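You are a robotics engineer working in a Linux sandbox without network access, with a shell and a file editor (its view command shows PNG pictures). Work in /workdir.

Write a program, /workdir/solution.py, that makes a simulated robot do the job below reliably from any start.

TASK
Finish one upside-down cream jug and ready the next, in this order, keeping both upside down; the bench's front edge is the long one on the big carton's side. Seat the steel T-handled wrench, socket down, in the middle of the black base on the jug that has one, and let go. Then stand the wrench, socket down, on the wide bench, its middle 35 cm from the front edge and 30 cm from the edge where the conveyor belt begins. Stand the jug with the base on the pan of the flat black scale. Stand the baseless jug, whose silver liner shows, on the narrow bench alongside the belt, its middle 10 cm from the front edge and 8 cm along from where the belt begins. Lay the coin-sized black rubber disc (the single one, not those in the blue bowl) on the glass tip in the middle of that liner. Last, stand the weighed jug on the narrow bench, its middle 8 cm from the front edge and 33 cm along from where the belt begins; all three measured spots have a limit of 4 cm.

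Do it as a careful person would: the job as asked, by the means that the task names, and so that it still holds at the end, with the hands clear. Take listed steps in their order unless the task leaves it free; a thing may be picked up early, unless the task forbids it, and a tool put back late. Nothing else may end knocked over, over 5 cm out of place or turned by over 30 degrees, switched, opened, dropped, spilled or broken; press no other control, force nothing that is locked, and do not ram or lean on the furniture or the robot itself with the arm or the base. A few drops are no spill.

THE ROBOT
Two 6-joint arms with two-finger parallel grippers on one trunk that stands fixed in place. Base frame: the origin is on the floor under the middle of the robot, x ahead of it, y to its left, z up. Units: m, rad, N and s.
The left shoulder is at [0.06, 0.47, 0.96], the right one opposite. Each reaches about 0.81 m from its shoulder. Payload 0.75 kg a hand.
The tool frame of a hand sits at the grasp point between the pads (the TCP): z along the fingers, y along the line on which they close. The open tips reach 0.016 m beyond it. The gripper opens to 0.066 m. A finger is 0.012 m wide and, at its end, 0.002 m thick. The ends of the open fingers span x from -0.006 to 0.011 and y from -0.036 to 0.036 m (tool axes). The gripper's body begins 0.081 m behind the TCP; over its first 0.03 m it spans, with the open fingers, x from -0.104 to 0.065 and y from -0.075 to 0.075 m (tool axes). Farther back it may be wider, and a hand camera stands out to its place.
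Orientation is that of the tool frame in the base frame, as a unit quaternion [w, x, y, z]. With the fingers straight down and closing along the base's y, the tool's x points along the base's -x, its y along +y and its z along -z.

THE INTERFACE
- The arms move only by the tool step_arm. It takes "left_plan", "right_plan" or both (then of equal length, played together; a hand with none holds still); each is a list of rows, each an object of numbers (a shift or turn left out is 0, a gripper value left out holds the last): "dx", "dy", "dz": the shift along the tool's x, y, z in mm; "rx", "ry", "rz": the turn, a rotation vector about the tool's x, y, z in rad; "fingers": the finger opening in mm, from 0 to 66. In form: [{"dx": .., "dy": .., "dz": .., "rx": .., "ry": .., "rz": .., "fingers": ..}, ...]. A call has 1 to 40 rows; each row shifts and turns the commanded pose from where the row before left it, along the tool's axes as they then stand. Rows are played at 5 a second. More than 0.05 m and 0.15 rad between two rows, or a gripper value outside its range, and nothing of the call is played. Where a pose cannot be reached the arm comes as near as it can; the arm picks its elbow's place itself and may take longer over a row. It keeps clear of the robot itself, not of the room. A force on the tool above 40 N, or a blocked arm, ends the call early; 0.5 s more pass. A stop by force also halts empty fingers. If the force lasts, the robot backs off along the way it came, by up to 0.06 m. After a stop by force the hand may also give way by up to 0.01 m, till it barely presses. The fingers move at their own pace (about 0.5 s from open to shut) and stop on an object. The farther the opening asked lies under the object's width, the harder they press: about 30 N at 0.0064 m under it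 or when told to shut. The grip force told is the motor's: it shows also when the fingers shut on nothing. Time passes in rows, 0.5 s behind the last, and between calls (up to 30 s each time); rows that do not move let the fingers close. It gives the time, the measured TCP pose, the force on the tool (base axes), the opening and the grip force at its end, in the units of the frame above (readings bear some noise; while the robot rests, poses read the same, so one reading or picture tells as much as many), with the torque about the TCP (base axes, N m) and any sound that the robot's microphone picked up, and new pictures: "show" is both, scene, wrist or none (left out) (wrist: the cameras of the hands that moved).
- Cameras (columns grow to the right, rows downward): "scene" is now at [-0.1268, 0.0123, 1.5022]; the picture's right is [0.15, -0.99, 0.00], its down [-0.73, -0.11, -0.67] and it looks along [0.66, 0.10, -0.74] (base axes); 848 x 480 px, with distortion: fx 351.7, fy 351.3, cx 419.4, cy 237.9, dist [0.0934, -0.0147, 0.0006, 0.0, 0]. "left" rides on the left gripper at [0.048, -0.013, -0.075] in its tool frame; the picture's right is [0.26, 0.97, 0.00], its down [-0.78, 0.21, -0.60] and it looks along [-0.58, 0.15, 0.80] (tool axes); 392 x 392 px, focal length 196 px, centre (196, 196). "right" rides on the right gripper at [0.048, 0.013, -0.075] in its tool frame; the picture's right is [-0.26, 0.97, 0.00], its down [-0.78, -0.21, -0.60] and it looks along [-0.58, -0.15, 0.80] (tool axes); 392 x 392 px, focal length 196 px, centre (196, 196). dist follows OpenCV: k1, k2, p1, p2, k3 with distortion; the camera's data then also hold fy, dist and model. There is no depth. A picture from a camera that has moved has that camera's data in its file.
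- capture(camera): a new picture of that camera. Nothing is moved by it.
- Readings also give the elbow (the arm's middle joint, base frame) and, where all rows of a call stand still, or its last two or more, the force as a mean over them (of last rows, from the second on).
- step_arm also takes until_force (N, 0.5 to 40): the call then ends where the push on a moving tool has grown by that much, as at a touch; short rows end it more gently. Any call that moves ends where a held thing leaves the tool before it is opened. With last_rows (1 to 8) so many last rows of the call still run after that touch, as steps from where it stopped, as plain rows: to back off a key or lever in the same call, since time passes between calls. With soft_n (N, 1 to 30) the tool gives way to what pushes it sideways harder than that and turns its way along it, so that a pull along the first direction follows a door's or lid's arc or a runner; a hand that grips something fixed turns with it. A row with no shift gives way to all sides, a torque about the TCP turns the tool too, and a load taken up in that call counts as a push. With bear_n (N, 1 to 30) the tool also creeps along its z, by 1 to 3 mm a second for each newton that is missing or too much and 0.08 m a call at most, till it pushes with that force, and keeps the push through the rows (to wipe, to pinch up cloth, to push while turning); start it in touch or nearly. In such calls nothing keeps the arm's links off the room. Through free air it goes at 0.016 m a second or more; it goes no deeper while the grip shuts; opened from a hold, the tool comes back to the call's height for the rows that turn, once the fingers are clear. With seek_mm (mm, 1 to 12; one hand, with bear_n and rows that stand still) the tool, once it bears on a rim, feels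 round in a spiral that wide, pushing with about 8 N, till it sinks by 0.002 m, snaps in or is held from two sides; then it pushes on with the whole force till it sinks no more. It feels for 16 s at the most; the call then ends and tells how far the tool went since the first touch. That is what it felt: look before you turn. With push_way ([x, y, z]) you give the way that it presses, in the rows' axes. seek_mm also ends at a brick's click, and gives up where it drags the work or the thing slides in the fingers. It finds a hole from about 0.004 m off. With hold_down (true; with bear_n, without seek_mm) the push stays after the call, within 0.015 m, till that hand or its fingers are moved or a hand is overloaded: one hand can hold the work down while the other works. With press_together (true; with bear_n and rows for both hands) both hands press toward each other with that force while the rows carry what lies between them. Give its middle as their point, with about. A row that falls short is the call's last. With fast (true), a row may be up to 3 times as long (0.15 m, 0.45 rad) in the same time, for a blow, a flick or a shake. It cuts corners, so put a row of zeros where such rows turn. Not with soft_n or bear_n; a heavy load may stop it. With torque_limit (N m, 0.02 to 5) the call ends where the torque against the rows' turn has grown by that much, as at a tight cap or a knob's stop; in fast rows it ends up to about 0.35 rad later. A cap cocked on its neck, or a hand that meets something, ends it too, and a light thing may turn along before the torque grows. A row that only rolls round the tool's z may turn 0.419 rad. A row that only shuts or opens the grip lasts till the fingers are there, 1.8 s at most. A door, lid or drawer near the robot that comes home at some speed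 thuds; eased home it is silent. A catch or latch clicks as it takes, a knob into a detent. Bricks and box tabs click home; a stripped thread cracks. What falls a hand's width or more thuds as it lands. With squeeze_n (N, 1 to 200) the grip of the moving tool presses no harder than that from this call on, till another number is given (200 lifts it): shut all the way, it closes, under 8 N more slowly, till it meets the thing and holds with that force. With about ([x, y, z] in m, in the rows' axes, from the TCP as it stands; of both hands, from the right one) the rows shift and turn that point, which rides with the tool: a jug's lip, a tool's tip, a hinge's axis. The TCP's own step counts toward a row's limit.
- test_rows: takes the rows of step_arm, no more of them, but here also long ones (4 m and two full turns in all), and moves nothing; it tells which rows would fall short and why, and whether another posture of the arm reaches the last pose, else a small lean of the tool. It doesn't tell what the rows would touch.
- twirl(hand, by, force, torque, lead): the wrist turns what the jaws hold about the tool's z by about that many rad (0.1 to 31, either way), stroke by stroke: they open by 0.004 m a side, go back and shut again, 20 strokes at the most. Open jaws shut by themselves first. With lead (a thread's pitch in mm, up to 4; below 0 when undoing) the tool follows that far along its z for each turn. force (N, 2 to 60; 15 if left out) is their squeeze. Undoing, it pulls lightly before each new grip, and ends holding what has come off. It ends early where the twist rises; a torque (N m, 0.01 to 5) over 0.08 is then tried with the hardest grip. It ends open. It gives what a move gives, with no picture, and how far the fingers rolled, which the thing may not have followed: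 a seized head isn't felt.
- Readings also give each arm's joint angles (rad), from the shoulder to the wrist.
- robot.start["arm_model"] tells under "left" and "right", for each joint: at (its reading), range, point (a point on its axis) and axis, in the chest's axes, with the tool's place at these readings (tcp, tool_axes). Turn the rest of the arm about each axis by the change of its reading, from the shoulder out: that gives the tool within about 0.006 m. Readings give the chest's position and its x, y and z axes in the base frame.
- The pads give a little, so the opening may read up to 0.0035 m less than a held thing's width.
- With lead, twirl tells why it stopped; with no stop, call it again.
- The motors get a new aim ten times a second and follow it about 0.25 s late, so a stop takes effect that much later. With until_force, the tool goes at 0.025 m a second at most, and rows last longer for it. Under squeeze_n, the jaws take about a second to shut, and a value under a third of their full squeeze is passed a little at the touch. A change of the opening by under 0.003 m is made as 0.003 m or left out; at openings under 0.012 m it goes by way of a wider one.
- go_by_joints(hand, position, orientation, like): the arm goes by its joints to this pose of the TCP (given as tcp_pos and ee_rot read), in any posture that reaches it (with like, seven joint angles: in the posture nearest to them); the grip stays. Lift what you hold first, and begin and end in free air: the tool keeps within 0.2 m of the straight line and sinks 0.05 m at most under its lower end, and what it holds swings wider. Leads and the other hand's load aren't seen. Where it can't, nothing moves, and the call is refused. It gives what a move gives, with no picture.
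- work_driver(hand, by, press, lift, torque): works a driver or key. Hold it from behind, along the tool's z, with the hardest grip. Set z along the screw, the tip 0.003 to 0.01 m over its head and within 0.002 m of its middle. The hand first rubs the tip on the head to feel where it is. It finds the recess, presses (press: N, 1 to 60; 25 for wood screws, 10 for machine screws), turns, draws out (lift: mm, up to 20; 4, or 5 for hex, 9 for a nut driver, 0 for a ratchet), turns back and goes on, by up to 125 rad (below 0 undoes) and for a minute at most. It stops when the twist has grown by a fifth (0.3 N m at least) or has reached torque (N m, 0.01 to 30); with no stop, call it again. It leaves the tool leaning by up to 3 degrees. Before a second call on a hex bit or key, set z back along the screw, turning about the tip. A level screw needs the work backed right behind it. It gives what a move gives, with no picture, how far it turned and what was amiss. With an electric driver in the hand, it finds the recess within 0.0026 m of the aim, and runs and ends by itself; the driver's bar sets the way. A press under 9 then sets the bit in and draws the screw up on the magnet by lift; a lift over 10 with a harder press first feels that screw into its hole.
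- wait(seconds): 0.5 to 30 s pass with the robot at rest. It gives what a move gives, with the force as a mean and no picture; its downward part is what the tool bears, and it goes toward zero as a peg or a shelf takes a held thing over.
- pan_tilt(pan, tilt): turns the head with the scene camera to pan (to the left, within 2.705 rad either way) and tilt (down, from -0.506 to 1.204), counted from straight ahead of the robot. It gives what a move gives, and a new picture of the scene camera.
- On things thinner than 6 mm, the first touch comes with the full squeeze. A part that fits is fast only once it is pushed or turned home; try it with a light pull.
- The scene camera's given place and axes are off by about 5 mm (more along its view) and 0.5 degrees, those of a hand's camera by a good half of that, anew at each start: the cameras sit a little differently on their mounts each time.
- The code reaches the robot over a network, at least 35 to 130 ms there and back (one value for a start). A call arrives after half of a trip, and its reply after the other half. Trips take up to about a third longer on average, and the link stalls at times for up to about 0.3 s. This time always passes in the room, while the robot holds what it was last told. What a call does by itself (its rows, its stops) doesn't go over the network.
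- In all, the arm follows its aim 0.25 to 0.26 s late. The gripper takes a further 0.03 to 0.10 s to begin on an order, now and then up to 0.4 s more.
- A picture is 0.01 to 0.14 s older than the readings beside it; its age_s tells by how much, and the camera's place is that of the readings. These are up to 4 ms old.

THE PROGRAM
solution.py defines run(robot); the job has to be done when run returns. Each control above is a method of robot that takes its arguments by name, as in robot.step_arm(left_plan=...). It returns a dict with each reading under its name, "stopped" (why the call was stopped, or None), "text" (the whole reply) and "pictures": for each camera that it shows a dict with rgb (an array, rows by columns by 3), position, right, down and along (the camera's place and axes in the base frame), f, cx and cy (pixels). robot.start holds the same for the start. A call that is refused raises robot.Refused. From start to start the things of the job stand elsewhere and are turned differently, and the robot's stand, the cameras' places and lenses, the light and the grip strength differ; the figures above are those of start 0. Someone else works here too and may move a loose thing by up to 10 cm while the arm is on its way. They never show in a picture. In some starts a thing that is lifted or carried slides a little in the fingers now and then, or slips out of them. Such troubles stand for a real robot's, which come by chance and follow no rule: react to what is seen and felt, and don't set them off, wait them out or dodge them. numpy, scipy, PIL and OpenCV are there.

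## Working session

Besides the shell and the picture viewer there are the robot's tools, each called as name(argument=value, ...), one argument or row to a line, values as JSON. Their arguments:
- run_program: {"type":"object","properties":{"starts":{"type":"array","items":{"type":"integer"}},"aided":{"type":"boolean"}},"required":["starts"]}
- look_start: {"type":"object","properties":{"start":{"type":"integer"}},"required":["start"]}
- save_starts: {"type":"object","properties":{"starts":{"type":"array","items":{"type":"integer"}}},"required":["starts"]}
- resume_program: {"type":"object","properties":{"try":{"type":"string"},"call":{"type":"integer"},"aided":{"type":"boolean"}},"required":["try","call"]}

Start 0 reads:
clock: 0.0
left_tcp_pos: [0.2796, 0.0784, 1.1255]
left_ee_rot: [-0.003, 0.0, 1.0, 0.005]
left_wrist_force: [0.5, -0.5, 0.6]
left_ft_torque: [-0.06, -0.04, 0.04]
left_gripper_width: 0.0659
left_grip_force: 0.0
left_joint angles: [1.059, 0.408, 0.0, 0.775, 0.0, 1.972, 1.059]
left_elbow: [0.1451, 0.3189, 1.212]
right_tcp_pos: [0.2944, -0.1977, 1.1265]
right_ee_rot: [-0.003, -0.001, 1.0, -0.005]
right_wrist_force: [1.4, 0.2, 0.1]
right_ft_torque: [0.0, -0.02, -0.03]
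right_gripper_width: 0.0659
right_grip_force: 0.0
right_joint angles: [0.86, 0.033, 0.0, 1.307, 0.0, 1.813, 0.859]
right_elbow: [0.1051, -0.4168, 1.2579]
chest position: [-0.0001, -0.0002, 0.96]
chest axes: [[1.0, 0.0, 0.0], [0.0, 1.0, 0.0], [0.0, 0.0, 1.0]]
head pan, tilt: [0.152, 0.838]
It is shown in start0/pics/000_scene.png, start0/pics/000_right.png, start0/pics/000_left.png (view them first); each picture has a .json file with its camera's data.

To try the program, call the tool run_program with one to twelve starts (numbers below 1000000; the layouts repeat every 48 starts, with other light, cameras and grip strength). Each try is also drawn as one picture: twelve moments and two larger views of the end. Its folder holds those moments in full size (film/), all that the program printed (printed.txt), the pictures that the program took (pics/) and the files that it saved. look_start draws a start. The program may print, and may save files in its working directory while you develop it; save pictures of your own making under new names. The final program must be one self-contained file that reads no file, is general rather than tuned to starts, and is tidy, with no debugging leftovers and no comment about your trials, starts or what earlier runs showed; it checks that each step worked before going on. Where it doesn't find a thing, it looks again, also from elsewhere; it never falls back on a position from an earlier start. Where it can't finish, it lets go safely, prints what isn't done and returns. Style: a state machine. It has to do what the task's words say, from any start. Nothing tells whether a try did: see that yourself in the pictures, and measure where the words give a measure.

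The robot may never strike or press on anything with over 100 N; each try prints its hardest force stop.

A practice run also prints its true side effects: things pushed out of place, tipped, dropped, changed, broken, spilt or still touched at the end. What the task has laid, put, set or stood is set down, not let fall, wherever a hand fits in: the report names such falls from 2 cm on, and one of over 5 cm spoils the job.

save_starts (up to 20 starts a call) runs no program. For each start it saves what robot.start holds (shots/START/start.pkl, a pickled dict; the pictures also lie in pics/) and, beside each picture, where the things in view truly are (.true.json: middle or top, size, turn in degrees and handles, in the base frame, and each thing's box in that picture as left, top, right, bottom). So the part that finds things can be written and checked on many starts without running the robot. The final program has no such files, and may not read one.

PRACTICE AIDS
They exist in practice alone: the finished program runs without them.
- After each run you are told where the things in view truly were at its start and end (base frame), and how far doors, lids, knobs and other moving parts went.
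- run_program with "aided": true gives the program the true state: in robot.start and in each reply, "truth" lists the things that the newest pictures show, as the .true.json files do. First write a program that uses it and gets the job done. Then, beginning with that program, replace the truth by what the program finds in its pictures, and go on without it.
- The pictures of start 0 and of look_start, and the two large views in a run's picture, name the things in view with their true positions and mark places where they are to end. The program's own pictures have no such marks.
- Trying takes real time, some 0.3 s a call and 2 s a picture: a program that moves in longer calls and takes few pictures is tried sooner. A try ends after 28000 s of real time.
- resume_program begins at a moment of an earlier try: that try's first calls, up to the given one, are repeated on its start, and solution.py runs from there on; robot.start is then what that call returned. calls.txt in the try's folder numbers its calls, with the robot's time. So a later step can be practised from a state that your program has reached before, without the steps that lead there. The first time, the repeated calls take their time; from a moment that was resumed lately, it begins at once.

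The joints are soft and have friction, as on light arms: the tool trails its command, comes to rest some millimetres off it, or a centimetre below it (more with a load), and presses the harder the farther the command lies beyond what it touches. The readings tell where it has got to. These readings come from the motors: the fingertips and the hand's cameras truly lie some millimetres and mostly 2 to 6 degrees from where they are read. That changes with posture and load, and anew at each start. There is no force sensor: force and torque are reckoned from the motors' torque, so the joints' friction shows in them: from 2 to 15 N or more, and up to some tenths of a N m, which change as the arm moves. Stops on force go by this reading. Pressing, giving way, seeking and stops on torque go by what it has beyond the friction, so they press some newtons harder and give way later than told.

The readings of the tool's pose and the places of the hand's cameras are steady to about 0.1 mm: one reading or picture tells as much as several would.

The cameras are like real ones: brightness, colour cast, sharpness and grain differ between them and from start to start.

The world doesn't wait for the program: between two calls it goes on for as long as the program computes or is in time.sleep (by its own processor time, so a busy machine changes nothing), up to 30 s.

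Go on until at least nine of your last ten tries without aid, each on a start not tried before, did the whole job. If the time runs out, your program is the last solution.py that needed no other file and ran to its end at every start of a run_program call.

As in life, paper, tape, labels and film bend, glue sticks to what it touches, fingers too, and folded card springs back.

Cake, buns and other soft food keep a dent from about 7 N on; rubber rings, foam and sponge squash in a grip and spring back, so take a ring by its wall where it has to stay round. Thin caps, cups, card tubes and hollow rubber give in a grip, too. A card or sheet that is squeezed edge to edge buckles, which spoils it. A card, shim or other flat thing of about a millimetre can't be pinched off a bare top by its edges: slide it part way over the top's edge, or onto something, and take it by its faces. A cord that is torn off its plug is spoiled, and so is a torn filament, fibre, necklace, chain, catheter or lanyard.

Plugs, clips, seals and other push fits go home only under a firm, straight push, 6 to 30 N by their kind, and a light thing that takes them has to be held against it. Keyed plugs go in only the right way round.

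```bash
cd /workdir; ls -laR . | head -50; cat start0/pics/*.json; nproc; free -g; python3 -c "import numpy, scipy, cv2, PIL; print(numpy.__version__, scipy.__version__, cv2.__version__, PIL.__version__)"; pip list 2>/dev/null
```

```text
.:
total 16
drwxr-xr-x  4 agent agent 4096 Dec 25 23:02 .
drwxr-xr-x 22 root  root  4096 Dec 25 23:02 ..
drwxr-xr-x  2 agent agent 4096 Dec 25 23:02 pics
drwxr-xr-x  3 agent agent 4096 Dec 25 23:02 start0

./pics:
total 8
drwxr-xr-x 2 agent agent 4096 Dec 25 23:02 .
drwxr-xr-x 4 agent agent 4096 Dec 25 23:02 ..

./start0:
total 12
drwxr-xr-x 3 agent agent 4096 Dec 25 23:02 .
drwxr-xr-x 4 agent agent 4096 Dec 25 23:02 ..
drwxr-xr-x 2 agent agent 4096 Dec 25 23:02 pics

./start0/pics:
total 1092
drwxr-xr-x 2 agent agent   4096 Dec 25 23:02 .
drwxr-xr-x 3 agent agent   4096 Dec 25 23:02 ..
-rw-r--r-- 1 agent agent    198 Jan  1  1970 000_left.json
-rw-r--r-- 1 agent agent 246217 Jan  1  1970 000_left.png
-rw-r--r-- 1 agent agent    197 Jan  1  1970 000_right.json
-rw-r--r-- 1 agent agent 241246 Jan  1  1970 000_right.png
-rw-r--r-- 1 agent agent    273 Jan  1  1970 000_scene.json
-rw-r--r-- 1 agent agent 606135 Jan  1  1970 000_scene.png
{"position": [0.2318, 0.0651, 1.2006], "right": [-0.2561, 0.9665, 0.0123], "down": [0.7782, 0.1986, 0.5958], "along": [0.5734, 0.1622, -0.8031], "f": 195.6, "cx": 196.0, "cy": 196.0, "age_s": 0.083}{"position": [0.247, -0.1845, 1.2], "right": [0.2549, 0.9669, -0.0095], "down": [0.7795, -0.1997, 0.5938], "along": [0.5723, -0.1588, -0.8045], "f": 195.6, "cx": 196.0, "cy": 196.0, "age_s": 0.072}{"position": [-0.1268, 0.0123, 1.5022], "right": [0.1512, -0.9885, 0.0], "down": [-0.7347, -0.1124, -0.669], "along": [0.6613, 0.1012, -0.7432], "f": 351.7, "cx": 419.4, "cy": 237.9, "fy": 351.3, "dist": [0.0934, -0.0147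, 0.0006, 0.0, 0], "model": "radial", "age_s": 0.091}2
               total        used        free      shared  buff/cache   available
Mem:               3           0           3           0           0           3
Swap:              0           0           0
2.3.5 1.16.1 4.12.0 12.3.0
```

View /workdir/start0/pics/000_scene.png

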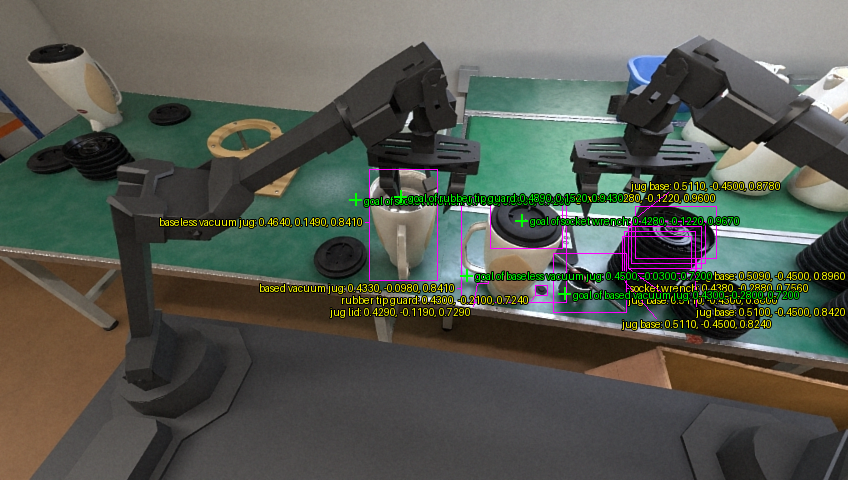

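View /workdir/start0/pics/000_right.png

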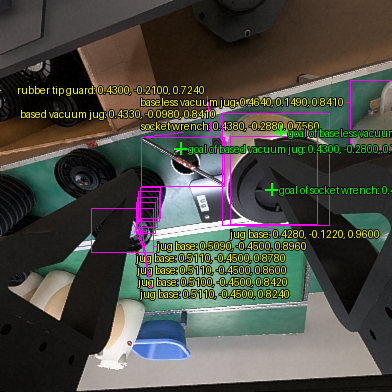

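View /workdir/start0/pics/000_left.png

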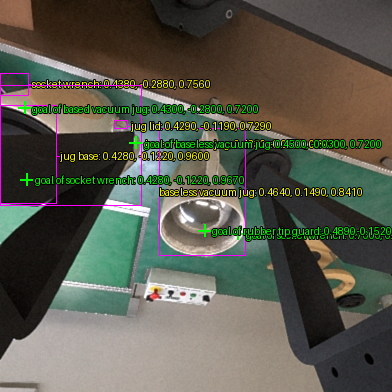

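save_starts(
  starts=[0,1,2,3,4,5,6,7,8,9,10,11,12,13,14,15,16,17,18,19],
)

```text
shots/0: start.pkl, pics/000_scene.true.json, pics/000_right.true.json, pics/000_left.true.json
shots/1: start.pkl, pics/000_scene.true.json, pics/000_right.true.json, pics/000_left.true.json
shots/2: start.pkl, pics/000_scene.true.json, pics/000_right.true.json, pics/000_left.true.json
shots/3: start.pkl, pics/000_scene.true.json, pics/000_right.true.json, pics/000_left.true.json
shots/4: start.pkl, pics/000_scene.true.json, pics/000_right.true.json, pics/000_left.true.json
shots/5: start.pkl, pics/000_scene.true.json, pics/000_right.true.json, pics/000_left.true.json
shots/6: start.pkl, pics/000_scene.true.json, pics/000_right.true.json, pics/000_left.true.json
shots/7: start.pkl, pics/000_scene.true.json, pics/000_right.true.json, pics/000_left.true.json
shots/8: start.pkl, pics/000_scene.true.json, pics/000_right.true.json, pics/000_left.true.json
shots/9: start.pkl, pics/000_scene.true.json, pics/000_right.true.json, pics/000_left.true.json
shots/10: start.pkl, pics/000_scene.true.json, pics/000_right.true.json, pics/000_left.true.json
shots/11: start.pkl, pics/000_scene.true.json, pics/000_right.true.json, pics/000_left.true.json
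shots/12: start.pkl, pics/000_scene.true.json, pics/000_right.true.json, pics/000_left.true.json
shots/13: start.pkl, pics/000_scene.true.json, pics/000_right.true.json, pics/000_left.true.json
shots/14: start.pkl, pics/000_scene.true.json, pics/000_right.true.json, pics/000_left.true.json
shots/15: start.pkl, pics/000_scene.true.json, pics/000_right.true.json, pics/000_left.true.json
shots/16: start.pkl, pics/000_scene.true.json, pics/000_right.true.json, pics/000_left.true.json
shots/17: start.pkl, pics/000_scene.true.json, pics/000_right.true.json, pics/000_left.true.json
shots/18: start.pkl, pics/000_scene.true.json, pics/000_right.true.json, pics/000_left.true.json
shots/19: start.pkl, pics/000_scene.true.json, pics/000_right.true.json, pics/000_left.true.json
```

```bash
cd /workdir; ls -R shots/0; for f in shots/0/pics/*.true.json; do echo $f; cat $f; echo; done; python3 -c "
import pickle
d=pickle.load(open('shots/0/start.pkl','rb'))
for k,v in d.items():
    if k=='pictures':
        for c,p in v.items():
            print(c,{a:(b if a!='rgb' else b.shape) for a,b in p.items()})
    else: print(k,repr(v))
"
```

```text
shots/0:
pics
start.pkl

shots/0/pics:
000_left.json
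000_left.png
000_left.true.json
000_right.json
000_right.png
000_right.true.json
000_scene.json
000_scene.png
000_scene.true.json
shots/0/pics/000_left.true.json
{"time_s": 0.0, "things": [{"name": "socket wrench", "centre": [0.438, -0.288, 0.756], "size": [0.22, 0.07, 0.072], "yaw": -136.0, "tilt": 0, "foot_top_z": [0.72, 0.792], "handles": [[0.385, -0.339, 0.786], [0.491, -0.237, 0.786]], "box": [0, 73, 28, 95]}, {"name": "jug base", "centre": [0.428, -0.122, 0.96], "size": [0.144, 0.144, 0.028], "yaw": 78.0, "tilt": 0, "foot_top_z": [0.946, 0.974], "handles": [[0.381, -0.112, 0.971], [0.475, -0.132, 0.971]], "box": [0, 105, 56, 203]}, {"name": "end bench", "top": [0.78, 0.8, 0.72], "size": [1.46, 0.82], "yaw": -90.0}, {"name": "based vacuum jug", "centre": [0.433, -0.098, 0.841], "size": [0.205, 0.155, 0.242], "yaw": 78.0, "tilt": 0, "foot_top_z": [0.72, 0.962], "handles": [[0.453, -0.006, 0.827]], "box": [0, 85, 141, 205]}, {"name": "baseless vacuum jug", "centre": [0.464, 0.149, 0.841], "size": [0.205, 0.155, 0.242], "yaw": -173.0, "tilt": 0, "foot_top_z": [0.72, 0.962], "handles": [[0.371, 0.137, 0.827]], "box": [159, 128, 245, 255]}, {"name": "rubber tip guard", "centre": [0.43, -0.21, 0.724], "size": [0.029, 0.029, 0.008], "yaw": -90.0, "tilt": 0, "foot_top_z": [0.72, 0.728]}, {"name": "glass tip of the liner", "top": [0.489, 0.152, 0.943], "size": [0.032, 0.032], "yaw": 67.0}, {"name": "jug base", "centre": [0.509, -0.45, 0.896], "size": [0.144, 0.144, 0.028], "yaw": -52.0, "tilt": 180, "foot_top_z": [0.882, 0.91], "handles": [[0.471, -0.48, 0.885], [0.547, -0.421, 0.885], [0.509, -0.45, 0.902]]}, {"name": "jug base", "centre": [0.511, -0.45, 0.878], "size": [0.144, 0.144, 0.028], "yaw": 80.0, "tilt": 180, "foot_top_z": [0.864, 0.892], "handles": [[0.558, -0.458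, 0.867], [0.463, -0.441, 0.867], [0.511, -0.45, 0.884]]}, {"name": "jug base", "centre": [0.511, -0.45, 0.86], "size": [0.144, 0.144, 0.028], "yaw": -171.0, "tilt": 180, "foot_top_z": [0.846, 0.874], "handles": [[0.503, -0.403, 0.849], [0.518, -0.497, 0.849], [0.511, -0.45, 0.866]]}, {"name": "jug lid", "centre": [0.429, -0.119, 0.729], "handles": [[0.442, -0.055, 0.721]], "moves": "turns", "axis": [0.98, -0.21, 0.0], "pivot": [0.438, -0.073, 0.725], "now": 0.0, "shut_open": [0.0, 70.0], "box": [114, 120, 127, 128]}, {"name": "jug base", "centre": [0.51, -0.45, 0.842], "size": [0.144, 0.144, 0.028], "yaw": 35.0, "tilt": 180, "foot_top_z": [0.828, 0.856], "handles": [[0.537, -0.489, 0.831], [0.482, -0.41, 0.831], [0.51, -0.45, 0.848]]}, {"name": "jug base", "centre": [0.511, -0.45, 0.824], "size": [0.144, 0.144, 0.028], "yaw": 156.0, "tilt": 180, "foot_top_z": [0.81, 0.838], "handles": [[0.53, -0.406, 0.813], [0.491, -0.494, 0.813], [0.511, -0.45, 0.83]]}]}
shots/0/pics/000_right.true.json
{"time_s": 0.0, "things": [{"name": "socket wrench", "centre": [0.438, -0.288, 0.756], "size": [0.22, 0.07, 0.072], "yaw": -136.0, "tilt": 0, "foot_top_z": [0.72, 0.792], "handles": [[0.385, -0.339, 0.786], [0.491, -0.237, 0.786]], "box": [141, 137, 224, 186]}, {"name": "jug base", "centre": [0.428, -0.122, 0.96], "size": [0.144, 0.144, 0.028], "yaw": 78.0, "tilt": 0, "foot_top_z": [0.946, 0.974], "handles": [[0.381, -0.112, 0.971], [0.475, -0.132, 0.971]], "box": [230, 136, 317, 224]}, {"name": "end bench", "top": [0.78, 0.8, 0.72], "size": [1.46, 0.82], "yaw": -90.0}, {"name": "based vacuum jug", "centre": [0.433, -0.098, 0.841], "size": [0.205, 0.155, 0.242], "yaw": 78.0, "tilt": 0, "foot_top_z": [0.72, 0.962], "handles": [[0.453, -0.006, 0.827]], "box": [222, 113, 329, 225]}, {"name":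 "baseless vacuum jug", "centre": [0.464, 0.149, 0.841], "size": [0.205, 0.155, 0.242], "yaw": -173.0, "tilt": 0, "foot_top_z": [0.72, 0.962], "handles": [[0.371, 0.137, 0.827]], "box": [350, 80, 392, 152]}, {"name": "rubber tip guard", "centre": [0.43, -0.21, 0.724], "size": [0.029, 0.029, 0.008], "yaw": -90.0, "tilt": 0, "foot_top_z": [0.72, 0.728], "box": [211, 137, 222, 148]}, {"name": "glass tip of the liner", "top": [0.489, 0.152, 0.943], "size": [0.032, 0.032], "yaw": 67.0}, {"name": "jug base", "centre": [0.509, -0.45, 0.896], "size": [0.144, 0.144, 0.028], "yaw": -52.0, "tilt": 180, "foot_top_z": [0.882, 0.91], "handles": [[0.471, -0.48, 0.885], [0.547, -0.421, 0.885], [0.509, -0.45, 0.902]], "box": [91, 208, 153, 252]}, {"name": "jug base", "centre": [0.511, -0.45, 0.878], "size": [0.144, 0.144, 0.028], "yaw": 80.0, "tilt": 180, "foot_top_z": [0.864, 0.892], "handles": [[0.558, -0.458, 0.867], [0.463, -0.441, 0.867], [0.511, -0.45, 0.884]], "box": [136, 202, 155, 233]}, {"name": "jug base", "centre": [0.511, -0.45, 0.86], "size": [0.144, 0.144, 0.028], "yaw": -171.0, "tilt": 180, "foot_top_z": [0.846, 0.874], "handles": [[0.503, -0.403, 0.849], [0.518, -0.497, 0.849], [0.511, -0.45, 0.866]], "box": [137, 197, 157, 227]}, {"name": "jug lid", "centre": [0.429, -0.119, 0.729], "handles": [[0.442, -0.055, 0.721]], "moves": "turns", "axis": [0.98, -0.21, 0.0], "pivot": [0.438, -0.073, 0.725], "now": 0.0, "shut_open": [0.0, 70.0]}, {"name": "jug base", "centre": [0.51, -0.45, 0.842], "size": [0.144, 0.144, 0.028], "yaw": 35.0, "tilt": 180, "foot_top_z": [0.828, 0.856], "handles": [[0.537, -0.489, 0.831], [0.482, -0.41, 0.831], [0.51, -0.45, 0.848]], "box": [138, 191, 159, 221]}, {"name": "jug base", "centre": [0.511, -0.45, 0.824], "size": [0.144, 0.144, 0.028], "yaw":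 156.0, "tilt": 180, "foot_top_z": [0.81, 0.838], "handles": [[0.53, -0.406, 0.813], [0.491, -0.494, 0.813], [0.511, -0.45, 0.83]], "box": [140, 187, 160, 218]}]}
shots/0/pics/000_scene.true.json
{"time_s": 0.0, "things": [{"name": "socket wrench", "centre": [0.438, -0.288, 0.756], "size": [0.22, 0.07, 0.072], "yaw": -136.0, "tilt": 0, "foot_top_z": [0.72, 0.792], "handles": [[0.385, -0.339, 0.786], [0.491, -0.237, 0.786]], "box": [553, 253, 626, 312]}, {"name": "jug base", "centre": [0.428, -0.122, 0.96], "size": [0.144, 0.144, 0.028], "yaw": 78.0, "tilt": 0, "foot_top_z": [0.946, 0.974], "handles": [[0.381, -0.112, 0.971], [0.475, -0.132, 0.971]], "box": [490, 198, 562, 248]}, {"name": "end bench", "top": [0.78, 0.8, 0.72], "size": [1.46, 0.82], "yaw": -90.0}, {"name": "based vacuum jug", "centre": [0.433, -0.098, 0.841], "size": [0.205, 0.155, 0.242], "yaw": 78.0, "tilt": 0, "foot_top_z": [0.72, 0.962], "handles": [[0.453, -0.006, 0.827]], "box": [461, 197, 566, 302]}, {"name": "baseless vacuum jug", "centre": [0.464, 0.149, 0.841], "size": [0.205, 0.155, 0.242], "yaw": -173.0, "tilt": 0, "foot_top_z": [0.72, 0.962], "handles": [[0.371, 0.137, 0.827]], "box": [369, 169, 437, 280]}, {"name": "rubber tip guard", "centre": [0.43, -0.21, 0.724], "size": [0.029, 0.029, 0.008], "yaw": -90.0, "tilt": 0, "foot_top_z": [0.72, 0.728], "box": [535, 285, 547, 295]}, {"name": "glass tip of the liner", "top": [0.489, 0.152, 0.943], "size": [0.032, 0.032], "yaw": 67.0}, {"name": "jug base", "centre": [0.509, -0.45, 0.896], "size": [0.144, 0.144, 0.028], "yaw": -52.0, "tilt": 180, "foot_top_z": [0.882, 0.91], "handles": [[0.471, -0.48, 0.885], [0.547, -0.421, 0.885], [0.509, -0.45, 0.902]], "box": [635, 206, 716, 258]}, {"name": "jug base", "centre": [0.511, -0.45, 0.878], "size": [0.144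, 0.144, 0.028], "yaw": 80.0, "tilt": 180, "foot_top_z": [0.864, 0.892], "handles": [[0.558, -0.458, 0.867], [0.463, -0.441, 0.867], [0.511, -0.45, 0.884]], "box": [631, 221, 705, 263]}, {"name": "jug base", "centre": [0.511, -0.45, 0.86], "size": [0.144, 0.144, 0.028], "yaw": -171.0, "tilt": 180, "foot_top_z": [0.846, 0.874], "handles": [[0.503, -0.403, 0.849], [0.518, -0.497, 0.849], [0.511, -0.45, 0.866]], "box": [628, 226, 701, 268]}, {"name": "jug lid", "centre": [0.429, -0.119, 0.729], "handles": [[0.442, -0.055, 0.721]], "moves": "turns", "axis": [0.98, -0.21, 0.0], "pivot": [0.438, -0.073, 0.725], "now": 0.0, "shut_open": [0.0, 70.0], "box": [477, 275, 488, 283]}, {"name": "jug base", "centre": [0.51, -0.45, 0.842], "size": [0.144, 0.144, 0.028], "yaw": 35.0, "tilt": 180, "foot_top_z": [0.828, 0.856], "handles": [[0.537, -0.489, 0.831], [0.482, -0.41, 0.831], [0.51, -0.45, 0.848]], "box": [624, 231, 695, 273]}, {"name": "jug base", "centre": [0.511, -0.45, 0.824], "size": [0.144, 0.144, 0.028], "yaw": 156.0, "tilt": 180, "foot_top_z": [0.81, 0.838], "handles": [[0.53, -0.406, 0.813], [0.491, -0.494, 0.813], [0.511, -0.45, 0.83]], "box": [622, 236, 691, 278]}]}
stopped None
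text 'clock: 0.0\nleft_tcp_pos: [0.2796, 0.0784, 1.1255]\nleft_ee_rot: [-0.003, 0.0, 1.0, 0.005]\nleft_wrist_force: [0.5, -0.5, 0.6]\nleft_ft_torque: [-0.06, -0.04, 0.04]\nleft_gripper_width: 0.0659\nleft_grip_force: 0.0\nleft_joint angles: [1.059, 0.408, 0.0, 0.775, 0.0, 1.972, 1.059]\nleft_elbow: [0.1451, 0.3189, 1.212]\nright_tcp_pos: [0.2944, -0.1977, 1.1265]\nright_ee_rot: [-0.003, -0.001, 1.0, -0.005]\nright_wrist_force: [1.4, 0.2, 0.1]\nright_ft_torque: [0.0, -0.02, -0.03]\nright_gripper_width: 0.0659\nright_grip_force: 0.0\nright_joint angles: [0.86, 0.033, 0.0, 1.307, 0.0, 1.813, 0.859]\nright_elbow: [0.1051, -0.4168, 1.2579]\nchest position: [-0.0001, -0.0002, 0.96]\nchest axes: [[1.0, 0.0, 0.0], [0.0, 1.0, 0.0], [0.0, 0.0, 1.0]]\nhead pan, tilt: [0.152, 0.838]'
clock 0.0
left_tcp_pos [0.2796, 0.0784, 1.1255]
left_ee_rot [-0.003, 0.0, 1.0, 0.005]
left_wrist_force [0.5, -0.5, 0.6]
left_ft_torque [-0.06, -0.04, 0.04]
left_gripper_width 0.0659
left_grip_force 0.0
left_joint angles [1.059, 0.408, 0.0, 0.775, 0.0, 1.972, 1.059]
left_elbow [0.1451, 0.3189, 1.212]
right_tcp_pos [0.2944, -0.1977, 1.1265]
right_ee_rot [-0.003, -0.001, 1.0, -0.005]
right_wrist_force [1.4, 0.2, 0.1]
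right_ft_torque [0.0, -0.02, -0.03]
right_gripper_width 0.0659
right_grip_force 0.0
right_joint angles [0.86, 0.033, 0.0, 1.307, 0.0, 1.813, 0.859]
right_elbow [0.1051, -0.4168, 1.2579]
chest position [-0.0001, -0.0002, 0.96]
chest axes [[1.0, 0.0, 0.0], [0.0, 1.0, 0.0], [0.0, 0.0, 1.0]]
head pan, tilt [0.152, 0.838]
scene {'position': array([-0.1268,  0.0123,  1.5022]), 'right': array([ 0.1512, -0.9885,  0.    ]), 'down': array([-0.7347, -0.1124, -0.669 ]), 'along': array([ 0.6613,  0.1012, -0.7432]), 'f': 351.7, 'cx': 419.4, 'cy': 237.9, 'fy': 351.3, 'dist': array([ 0.0934, -0.0147,  0.0006,  0.    ,  0.    ]), 'model': 'radial', 'age_s': 0.091, 'rgb': (480, 848, 3)}
right {'position': array([ 0.247 , -0.1845,  1.2   ]), 'right': array([ 0.2549,  0.9669, -0.0095]), 'down': array([ 0.7795, -0.1997,  0.5938]), 'along': array([ 0.5723, -0.1588, -0.8045]), 'f': 195.6, 'cx': 196.0, 'cy': 196.0, 'age_s': 0.072, 'rgb': (392, 392, 3)}
left {'position': array([0.2318, 0.0651, 1.2006]), 'right': array([-0.2561,  0.9665,  0.0123]), 'down': array([0.7782, 0.1986, 0.5958]), 'along': array([ 0.5734,  0.1622, -0.8031]), 'f': 195.6, 'cx': 196.0, 'cy': 196.0, 'age_s': 0.083, 'rgb': (392, 392, 3)}
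arm_model {'left': {'at': [1.05959, 0.40771, 0.0, 0.77475, 0.00017, 1.97135, 1.05924], 'range': [[-3.05433, 3.05433], [-1.81514, 1.22173], [0.0, 0.0], [0.03491, 3.10669], [-3.05433, 3.05433], [-1.8326, 2.19911], [-3.05433, 3.05433]], 'point': [[0.06, 0.47, -0.048], [0.06, 0.47, 0.0], [0.06, 0.47, 0.0], [0.1449, 0.3186, 0.2518], [0.2355, 0.1571, 0.3275], [0.2808, 0.0764, 0.3654], [0.2801, 0.0775, 0.2607]], 'axis': [[0.0, 0.0, -1.0], [0.8722, 0.4892, 0.0], [0.0, 0.0, 0.0], [0.8722, 0.4892, 0.0], [-0.4527, 0.8072, -0.3787], [0.8722, 0.4891, -0.0002], [0.0062, -0.0105, 0.9999]], 'slides': [False, False, False, False, False, False, False], 'tcp': [0.2796, 0.0785, 0.1657], 'tool_axes': [[-1.0, -0.0004, 0.0054], [-0.0003, 0.9999, 0.0105], [-0.0054, 0.0105, -0.9999]]}, 'right': {'at': [0.8608, 0.03368, 0.0, 1.3069, -0.00035, 1.81322, 0.85853], 'range': [[-3.05433, 3.05433], [-1.81514, 1.22173], [0.0, 0.0], [0.03491, 3.10669], [-3.05433, 3.05433], [-1.8326, 2.19911], [-3.05433, 3.05433]], 'point': [[0.06, -0.47, -0.0481], [0.06, -0.47, 0.0], [0.06, -0.47, 0.0], [0.1054, -0.4172, 0.2978], [0.2323, -0.2695, 0.3434], [0.2958, -0.1957, 0.3662], [0.295, -0.1967, 0.2615]], 'axis': [[0.0, 0.0, 1.0], [-0.7583, 0.6519, 0.0], [0.0, 0.0, 0.0], [-0.7583, 0.6519, 0.0], [0.6347, 0.7383, 0.2281], [-0.7583, 0.6519, -0.0003], [-0.0078, -0.0095, -0.9999]], 'slides': [False, False, False, False, False, False, False], 'tcp': [0.2943, -0.1976, 0.1665], 'tool_axes': [[-1.0, -0.0014, 0.007], [-0.0014, 1.0, -0.0095], [-0.007, -0.0095, -0.9999]]}}
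```

View /workdir/shots/0/pics/000_scene.png

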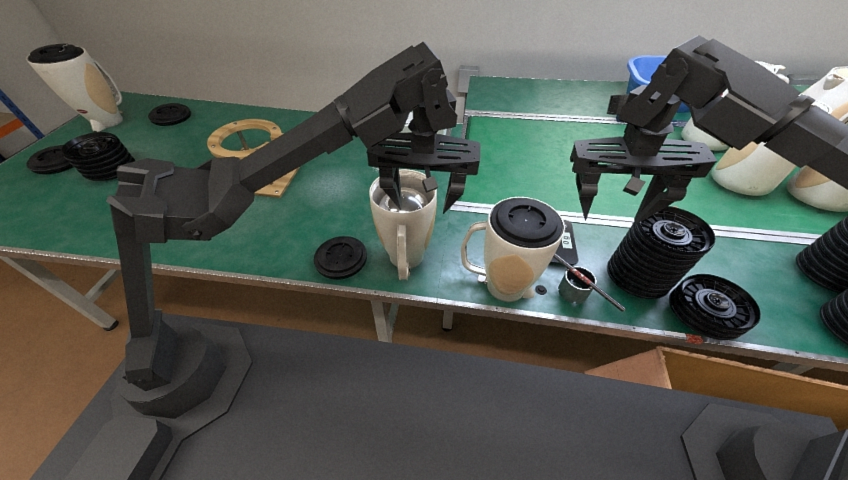

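```bash
cd /workdir; mkdir -p view; cat > mont.py <<'E'
import sys, cv2, numpy as np
def mont(files, cols, out, scale=1, crop=None, labels=None):
    ims=[]
    for i,f in enumerate(files):
        im=cv2.imread(f) if isinstance(f,str) else f
        if crop: im=im[crop[1]:crop[3],crop[0]:crop[2]]
        im=cv2.resize(im,None,fx=scale,fy=scale,interpolation=cv2.INTER_CUBIC if scale>1 else cv2.INTER_AREA)
        if labels: cv2.putText(im,str(labels[i]),(4,16),0,0.55,(0,255,255),2)
        ims.append(im)
    h=max(i.shape[0] for i in ims); w=max(i.shape[1] for i in ims)
    rows=(len(ims)+cols-1)//cols
    M=np.zeros((rows*h,cols*w,3),np.uint8)
    for k,im in enumerate(ims):
        M[k//cols*h:k//cols*h+im.shape[0],k%cols*w:k%cols*w+im.shape[1]]=im
    cv2.imwrite(out,M)
E
python3 -c "
from mont import *
mont([f'shots/{i}/pics/000_scene.png' for i in range(1,7)],2,'view/a.png',labels=list(range(1,7)))
mont([f'shots/0/pics/000_scene.png'],1,'view/b.png',scale=4,crop=(300,120,700,350))
"
```

```text
(no output)
```

View /workdir/view/a.png

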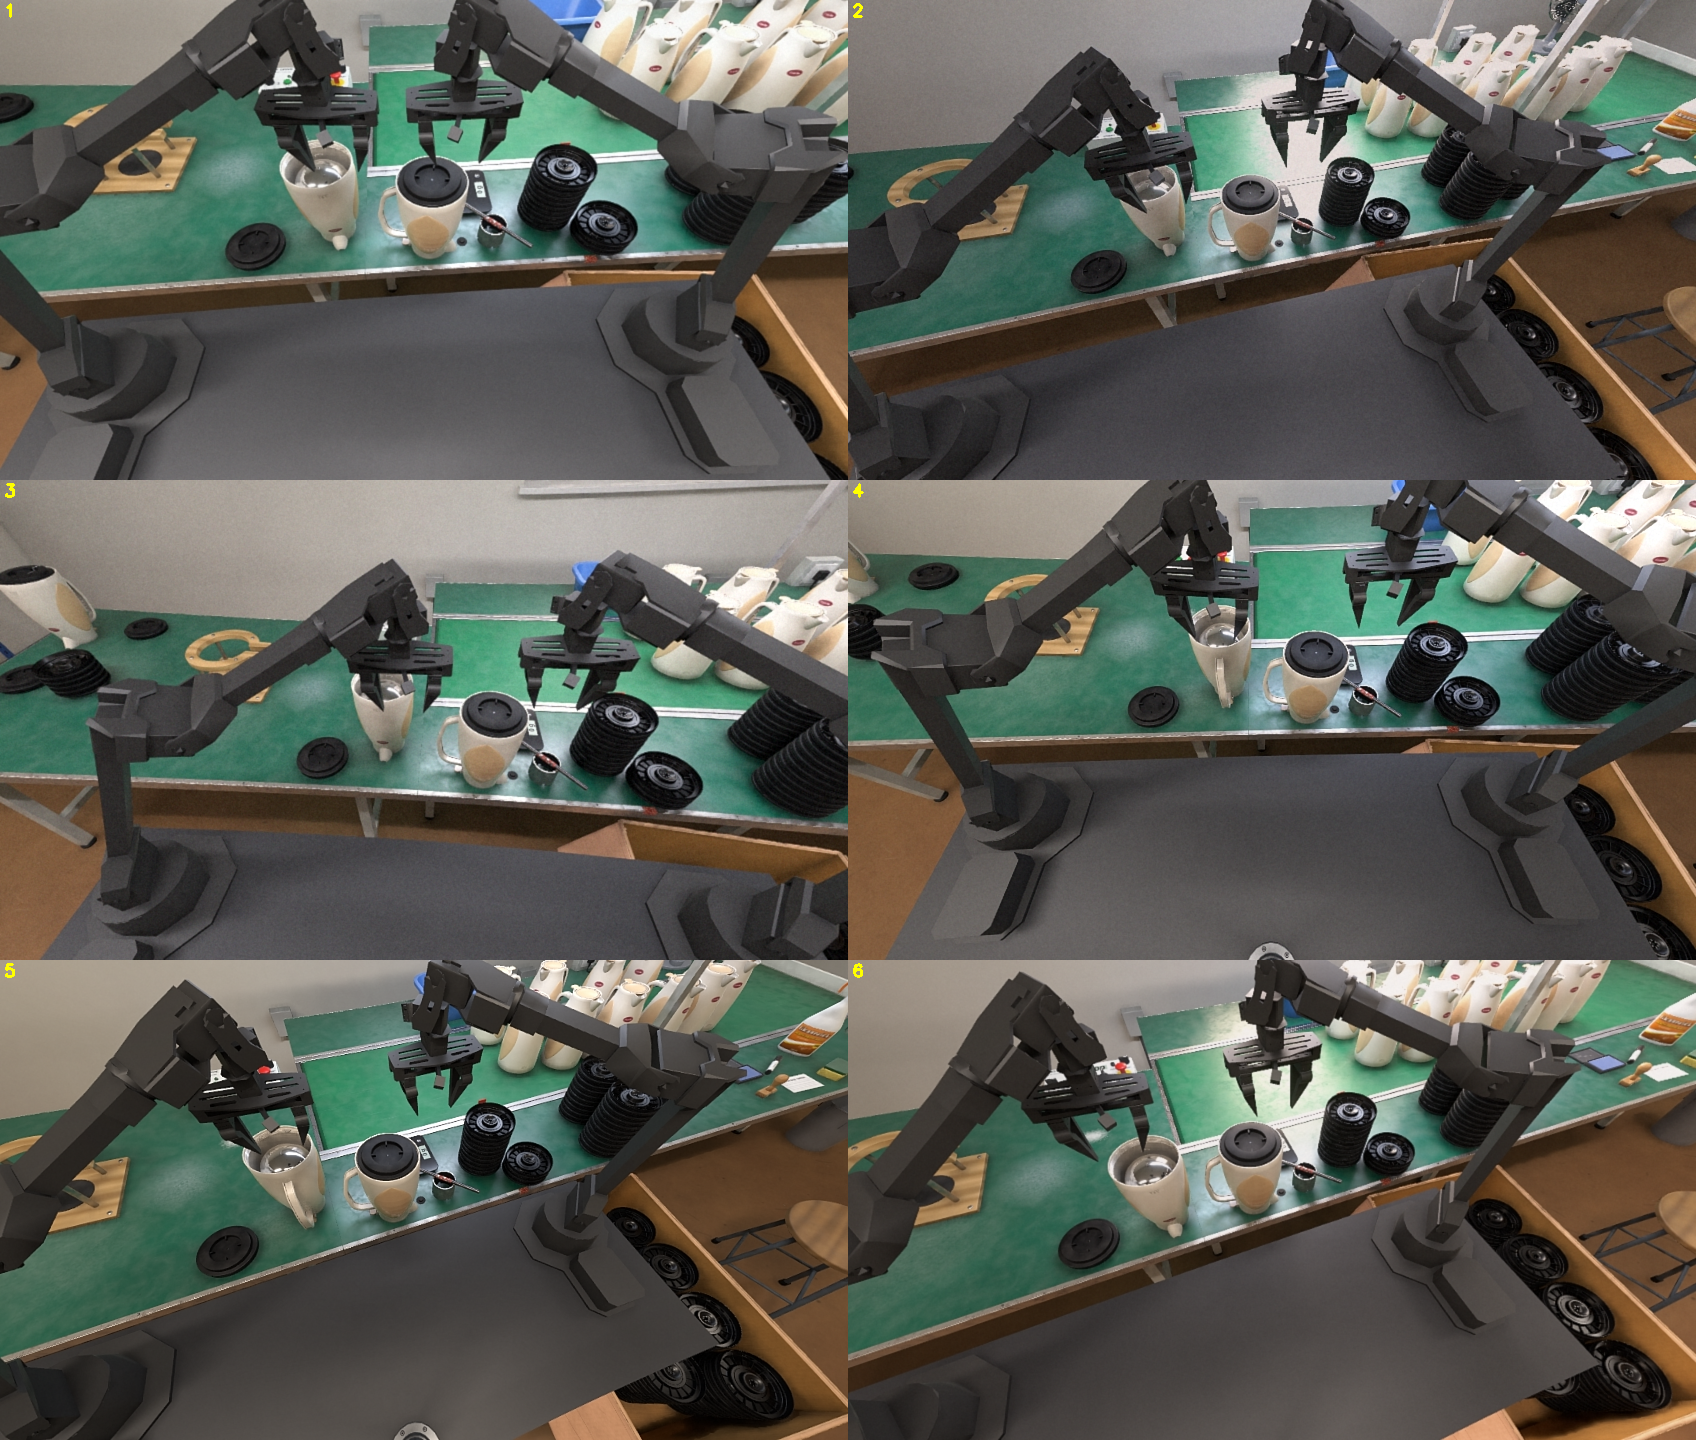

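View /workdir/view/b.png

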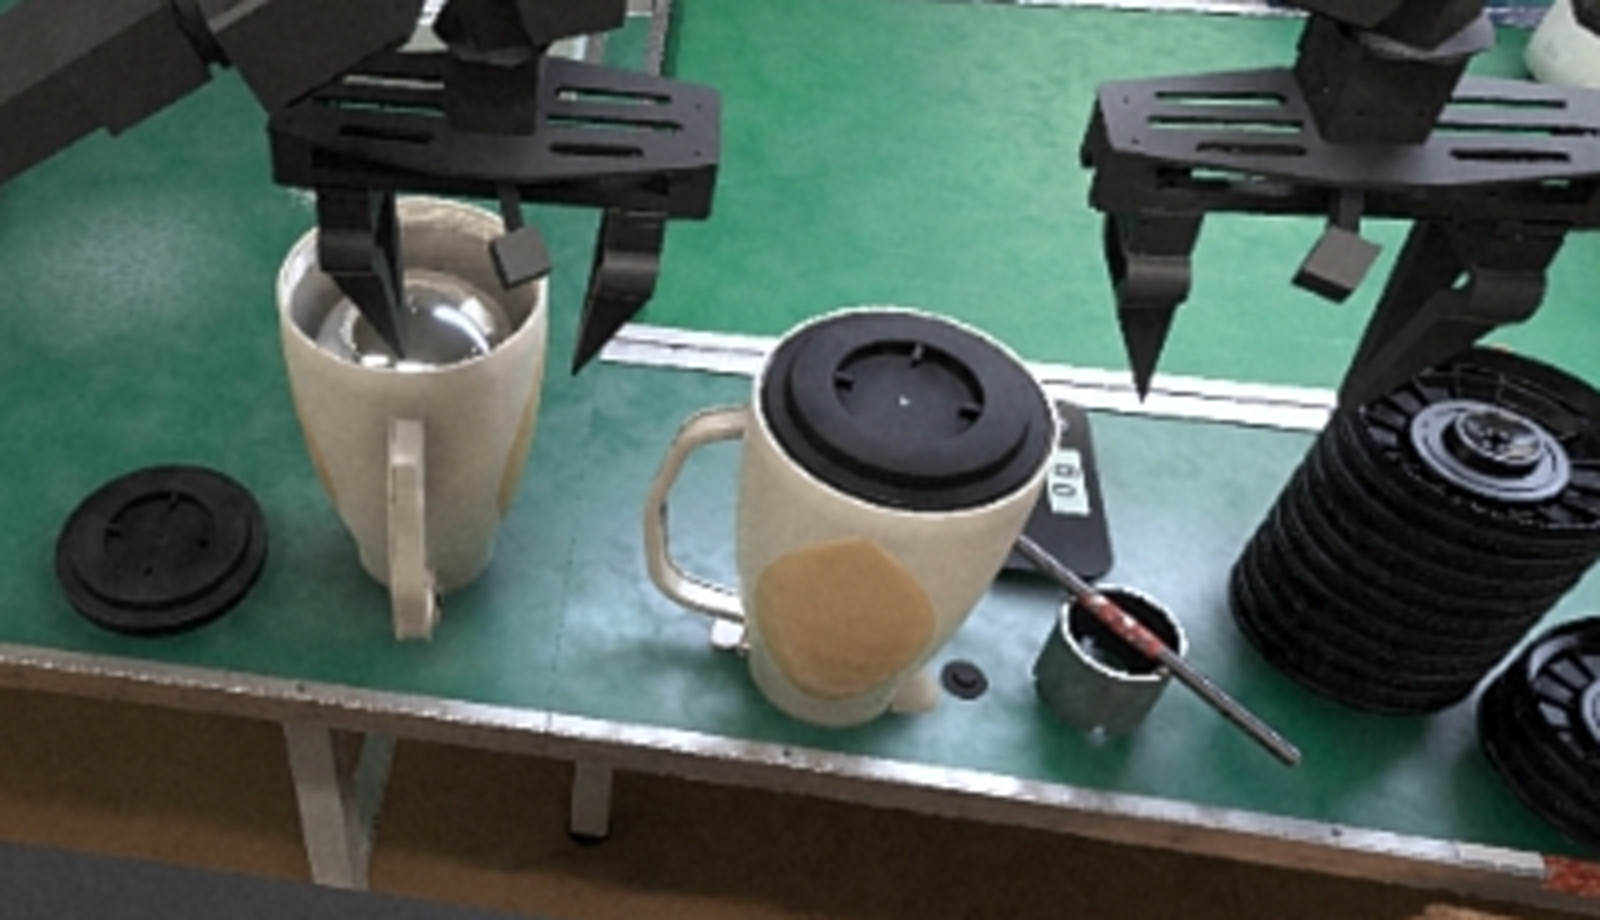

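save_starts(
  starts=[20,21,22,23,24,25,26,27,28,29],
)

```text
shots/20: start.pkl, pics/000_scene.true.json, pics/000_right.true.json, pics/000_left.true.json
shots/21: start.pkl, pics/000_scene.true.json, pics/000_right.true.json, pics/000_left.true.json
shots/22: start.pkl, pics/000_scene.true.json, pics/000_right.true.json, pics/000_left.true.json
shots/23: start.pkl, pics/000_scene.true.json, pics/000_right.true.json, pics/000_left.true.json
shots/24: start.pkl, pics/000_scene.true.json, pics/000_right.true.json, pics/000_left.true.json
shots/25: start.pkl, pics/000_scene.true.json, pics/000_right.true.json, pics/000_left.true.json
shots/26: start.pkl, pics/000_scene.true.json, pics/000_right.true.json, pics/000_left.true.json
shots/27: start.pkl, pics/000_scene.true.json, pics/000_right.true.json, pics/000_left.true.json
shots/28: start.pkl, pics/000_scene.true.json, pics/000_right.true.json, pics/000_left.true.json
shots/29: start.pkl, pics/000_scene.true.json, pics/000_right.true.json, pics/000_left.true.json
```

```bash
cd /workdir; cat > tab.py <<'E'
import json,pickle,glob,numpy as np,collections
names=collections.Counter()
for i in range(30):
    T={}
    for c in ['scene','left','right']:
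        for t in json.load(open(f'shots/{i}/pics/000_{c}.true.json'))['things']:
            names[t['name']]+=1
            if t['name']=='jug base' and t['tilt']!=0: 
                T.setdefault('stack',t); continue
            T.setdefault(t['name'],t)
    d=pickle.load(open(f'shots/{i}/start.pkl','rb'))
    b=T.get('end bench')
    s=f"{i:2d} bench {b['top']} {b['yaw']} "
    a=np.radians(b['yaw']+90); R=np.array([[np.cos(a),-np.sin(a)],[np.sin(a),np.cos(a)]])
    o=np.array(b['top'][:2])+R@np.array([-0.41,-0.73])
    s+=f"o {np.round(o,3)} "
    for n in ['socket wrench','jug base','baseless vacuum jug','glass tip of the liner','rubber tip guard','stack']:
        t=T.get(n)
        if t is None: s+=' -'; continue
        p=R.T@(np.array(t.get('centre',t.get('top'))[:2])-o)
        s+=f"| {n[:4]} {p[0]:.3f} {p[1]:.3f} {t['yaw']-b['yaw']-90:.0f} "
    print(s, d['head pan, tilt'], np.round(d['pictures']['scene']['position'],2), round(d['pictures']['scene']['f']), round(d['pictures']['left']['f']), round(d['pictures']['right']['f']))
print(names)
E
python3 tab.py
```

```text
 0 bench [0.78, 0.8, 0.72] -90.0 o [0.37 0.07] | sock 0.068 -0.358 -136 | jug  0.058 -0.192 78 | base 0.094 0.079 -173 | glas 0.119 0.082 67 | rubb 0.060 -0.280 -90 | stac 0.139 -0.520 -52  [0.152, 0.838] [-0.13  0.01  1.5 ] 352 196 196
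 1 bench [0.73, 0.85, 0.72] -90.0 o [0.32 0.12] | sock 0.068 -0.358 -136 | jug  0.058 -0.192 78 | base 0.154 0.059 9 | glas 0.129 0.055 -110 | rubb 0.060 -0.280 -90 | stac 0.139 -0.520 -52  [-0.082, 0.956] [-0.13 -0.01  1.49] 342 196 196
 2 bench [0.78, 0.8, 0.72] -90.0 o [0.37 0.07] | sock 0.068 -0.358 -136 | jug  0.058 -0.192 78 | base 0.190 0.063 -1 | glas 0.165 0.064 -121 | rubb 0.060 -0.280 -90 | stac 0.139 -0.520 -52  [-0.241, 0.904] [-0.13 -0.02  1.5 ] 295 196 196Traceback (most recent call last):
  File "/workdir/tab.py", line 13, in <module>
    s=f"{i:2d} bench {b['top']} {b['yaw']} "
                      ~^^^^^^^
TypeError: 'NoneType' object is not subscriptable
```

look_start(
  start=1,
)

```text
clock: 0.0
left_tcp_pos: [0.2745, 0.0958, 1.1263]
left_ee_rot: [-0.003, 0.0, 1.0, 0.004]
left_wrist_force: [0.6, 0.0, -0.7]
left_ft_torque: [-0.02, -0.02, 0.01]
left_gripper_width: 0.0659
left_grip_force: 0.1
left_joint angles: [1.051, 0.318, 0.0, 0.913, 0.0, 1.922, 1.049]
left_elbow: [0.135, 0.3389, 1.2261]
right_tcp_pos: [0.2714, -0.1024, 1.1263]
right_ee_rot: [-0.003, 0.0, 1.0, -0.005]
right_wrist_force: [0.3, -0.4, 0.5]
right_ft_torque: [0.01, -0.02, 0.0]
right_gripper_width: 0.0659
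right_grip_force: 0.1
right_joint angles: [1.049, 0.286, 0.0, 0.962, 0.002, 1.906, 1.049]
right_elbow: [0.1311, -0.3469, 1.231]
chest position: [0.0, 0.0002, 0.9601]
chest axes: [[1.0, 0.0, 0.0], [0.0, 1.0, 0.0], [0.0, 0.0, 1.0]]
head pan, tilt: [-0.082, 0.956]
pictures: runs/003_start1/pics/000_scene.png, runs/003_start1/pics/000_right.png, runs/003_start1/pics/000_left.png
```

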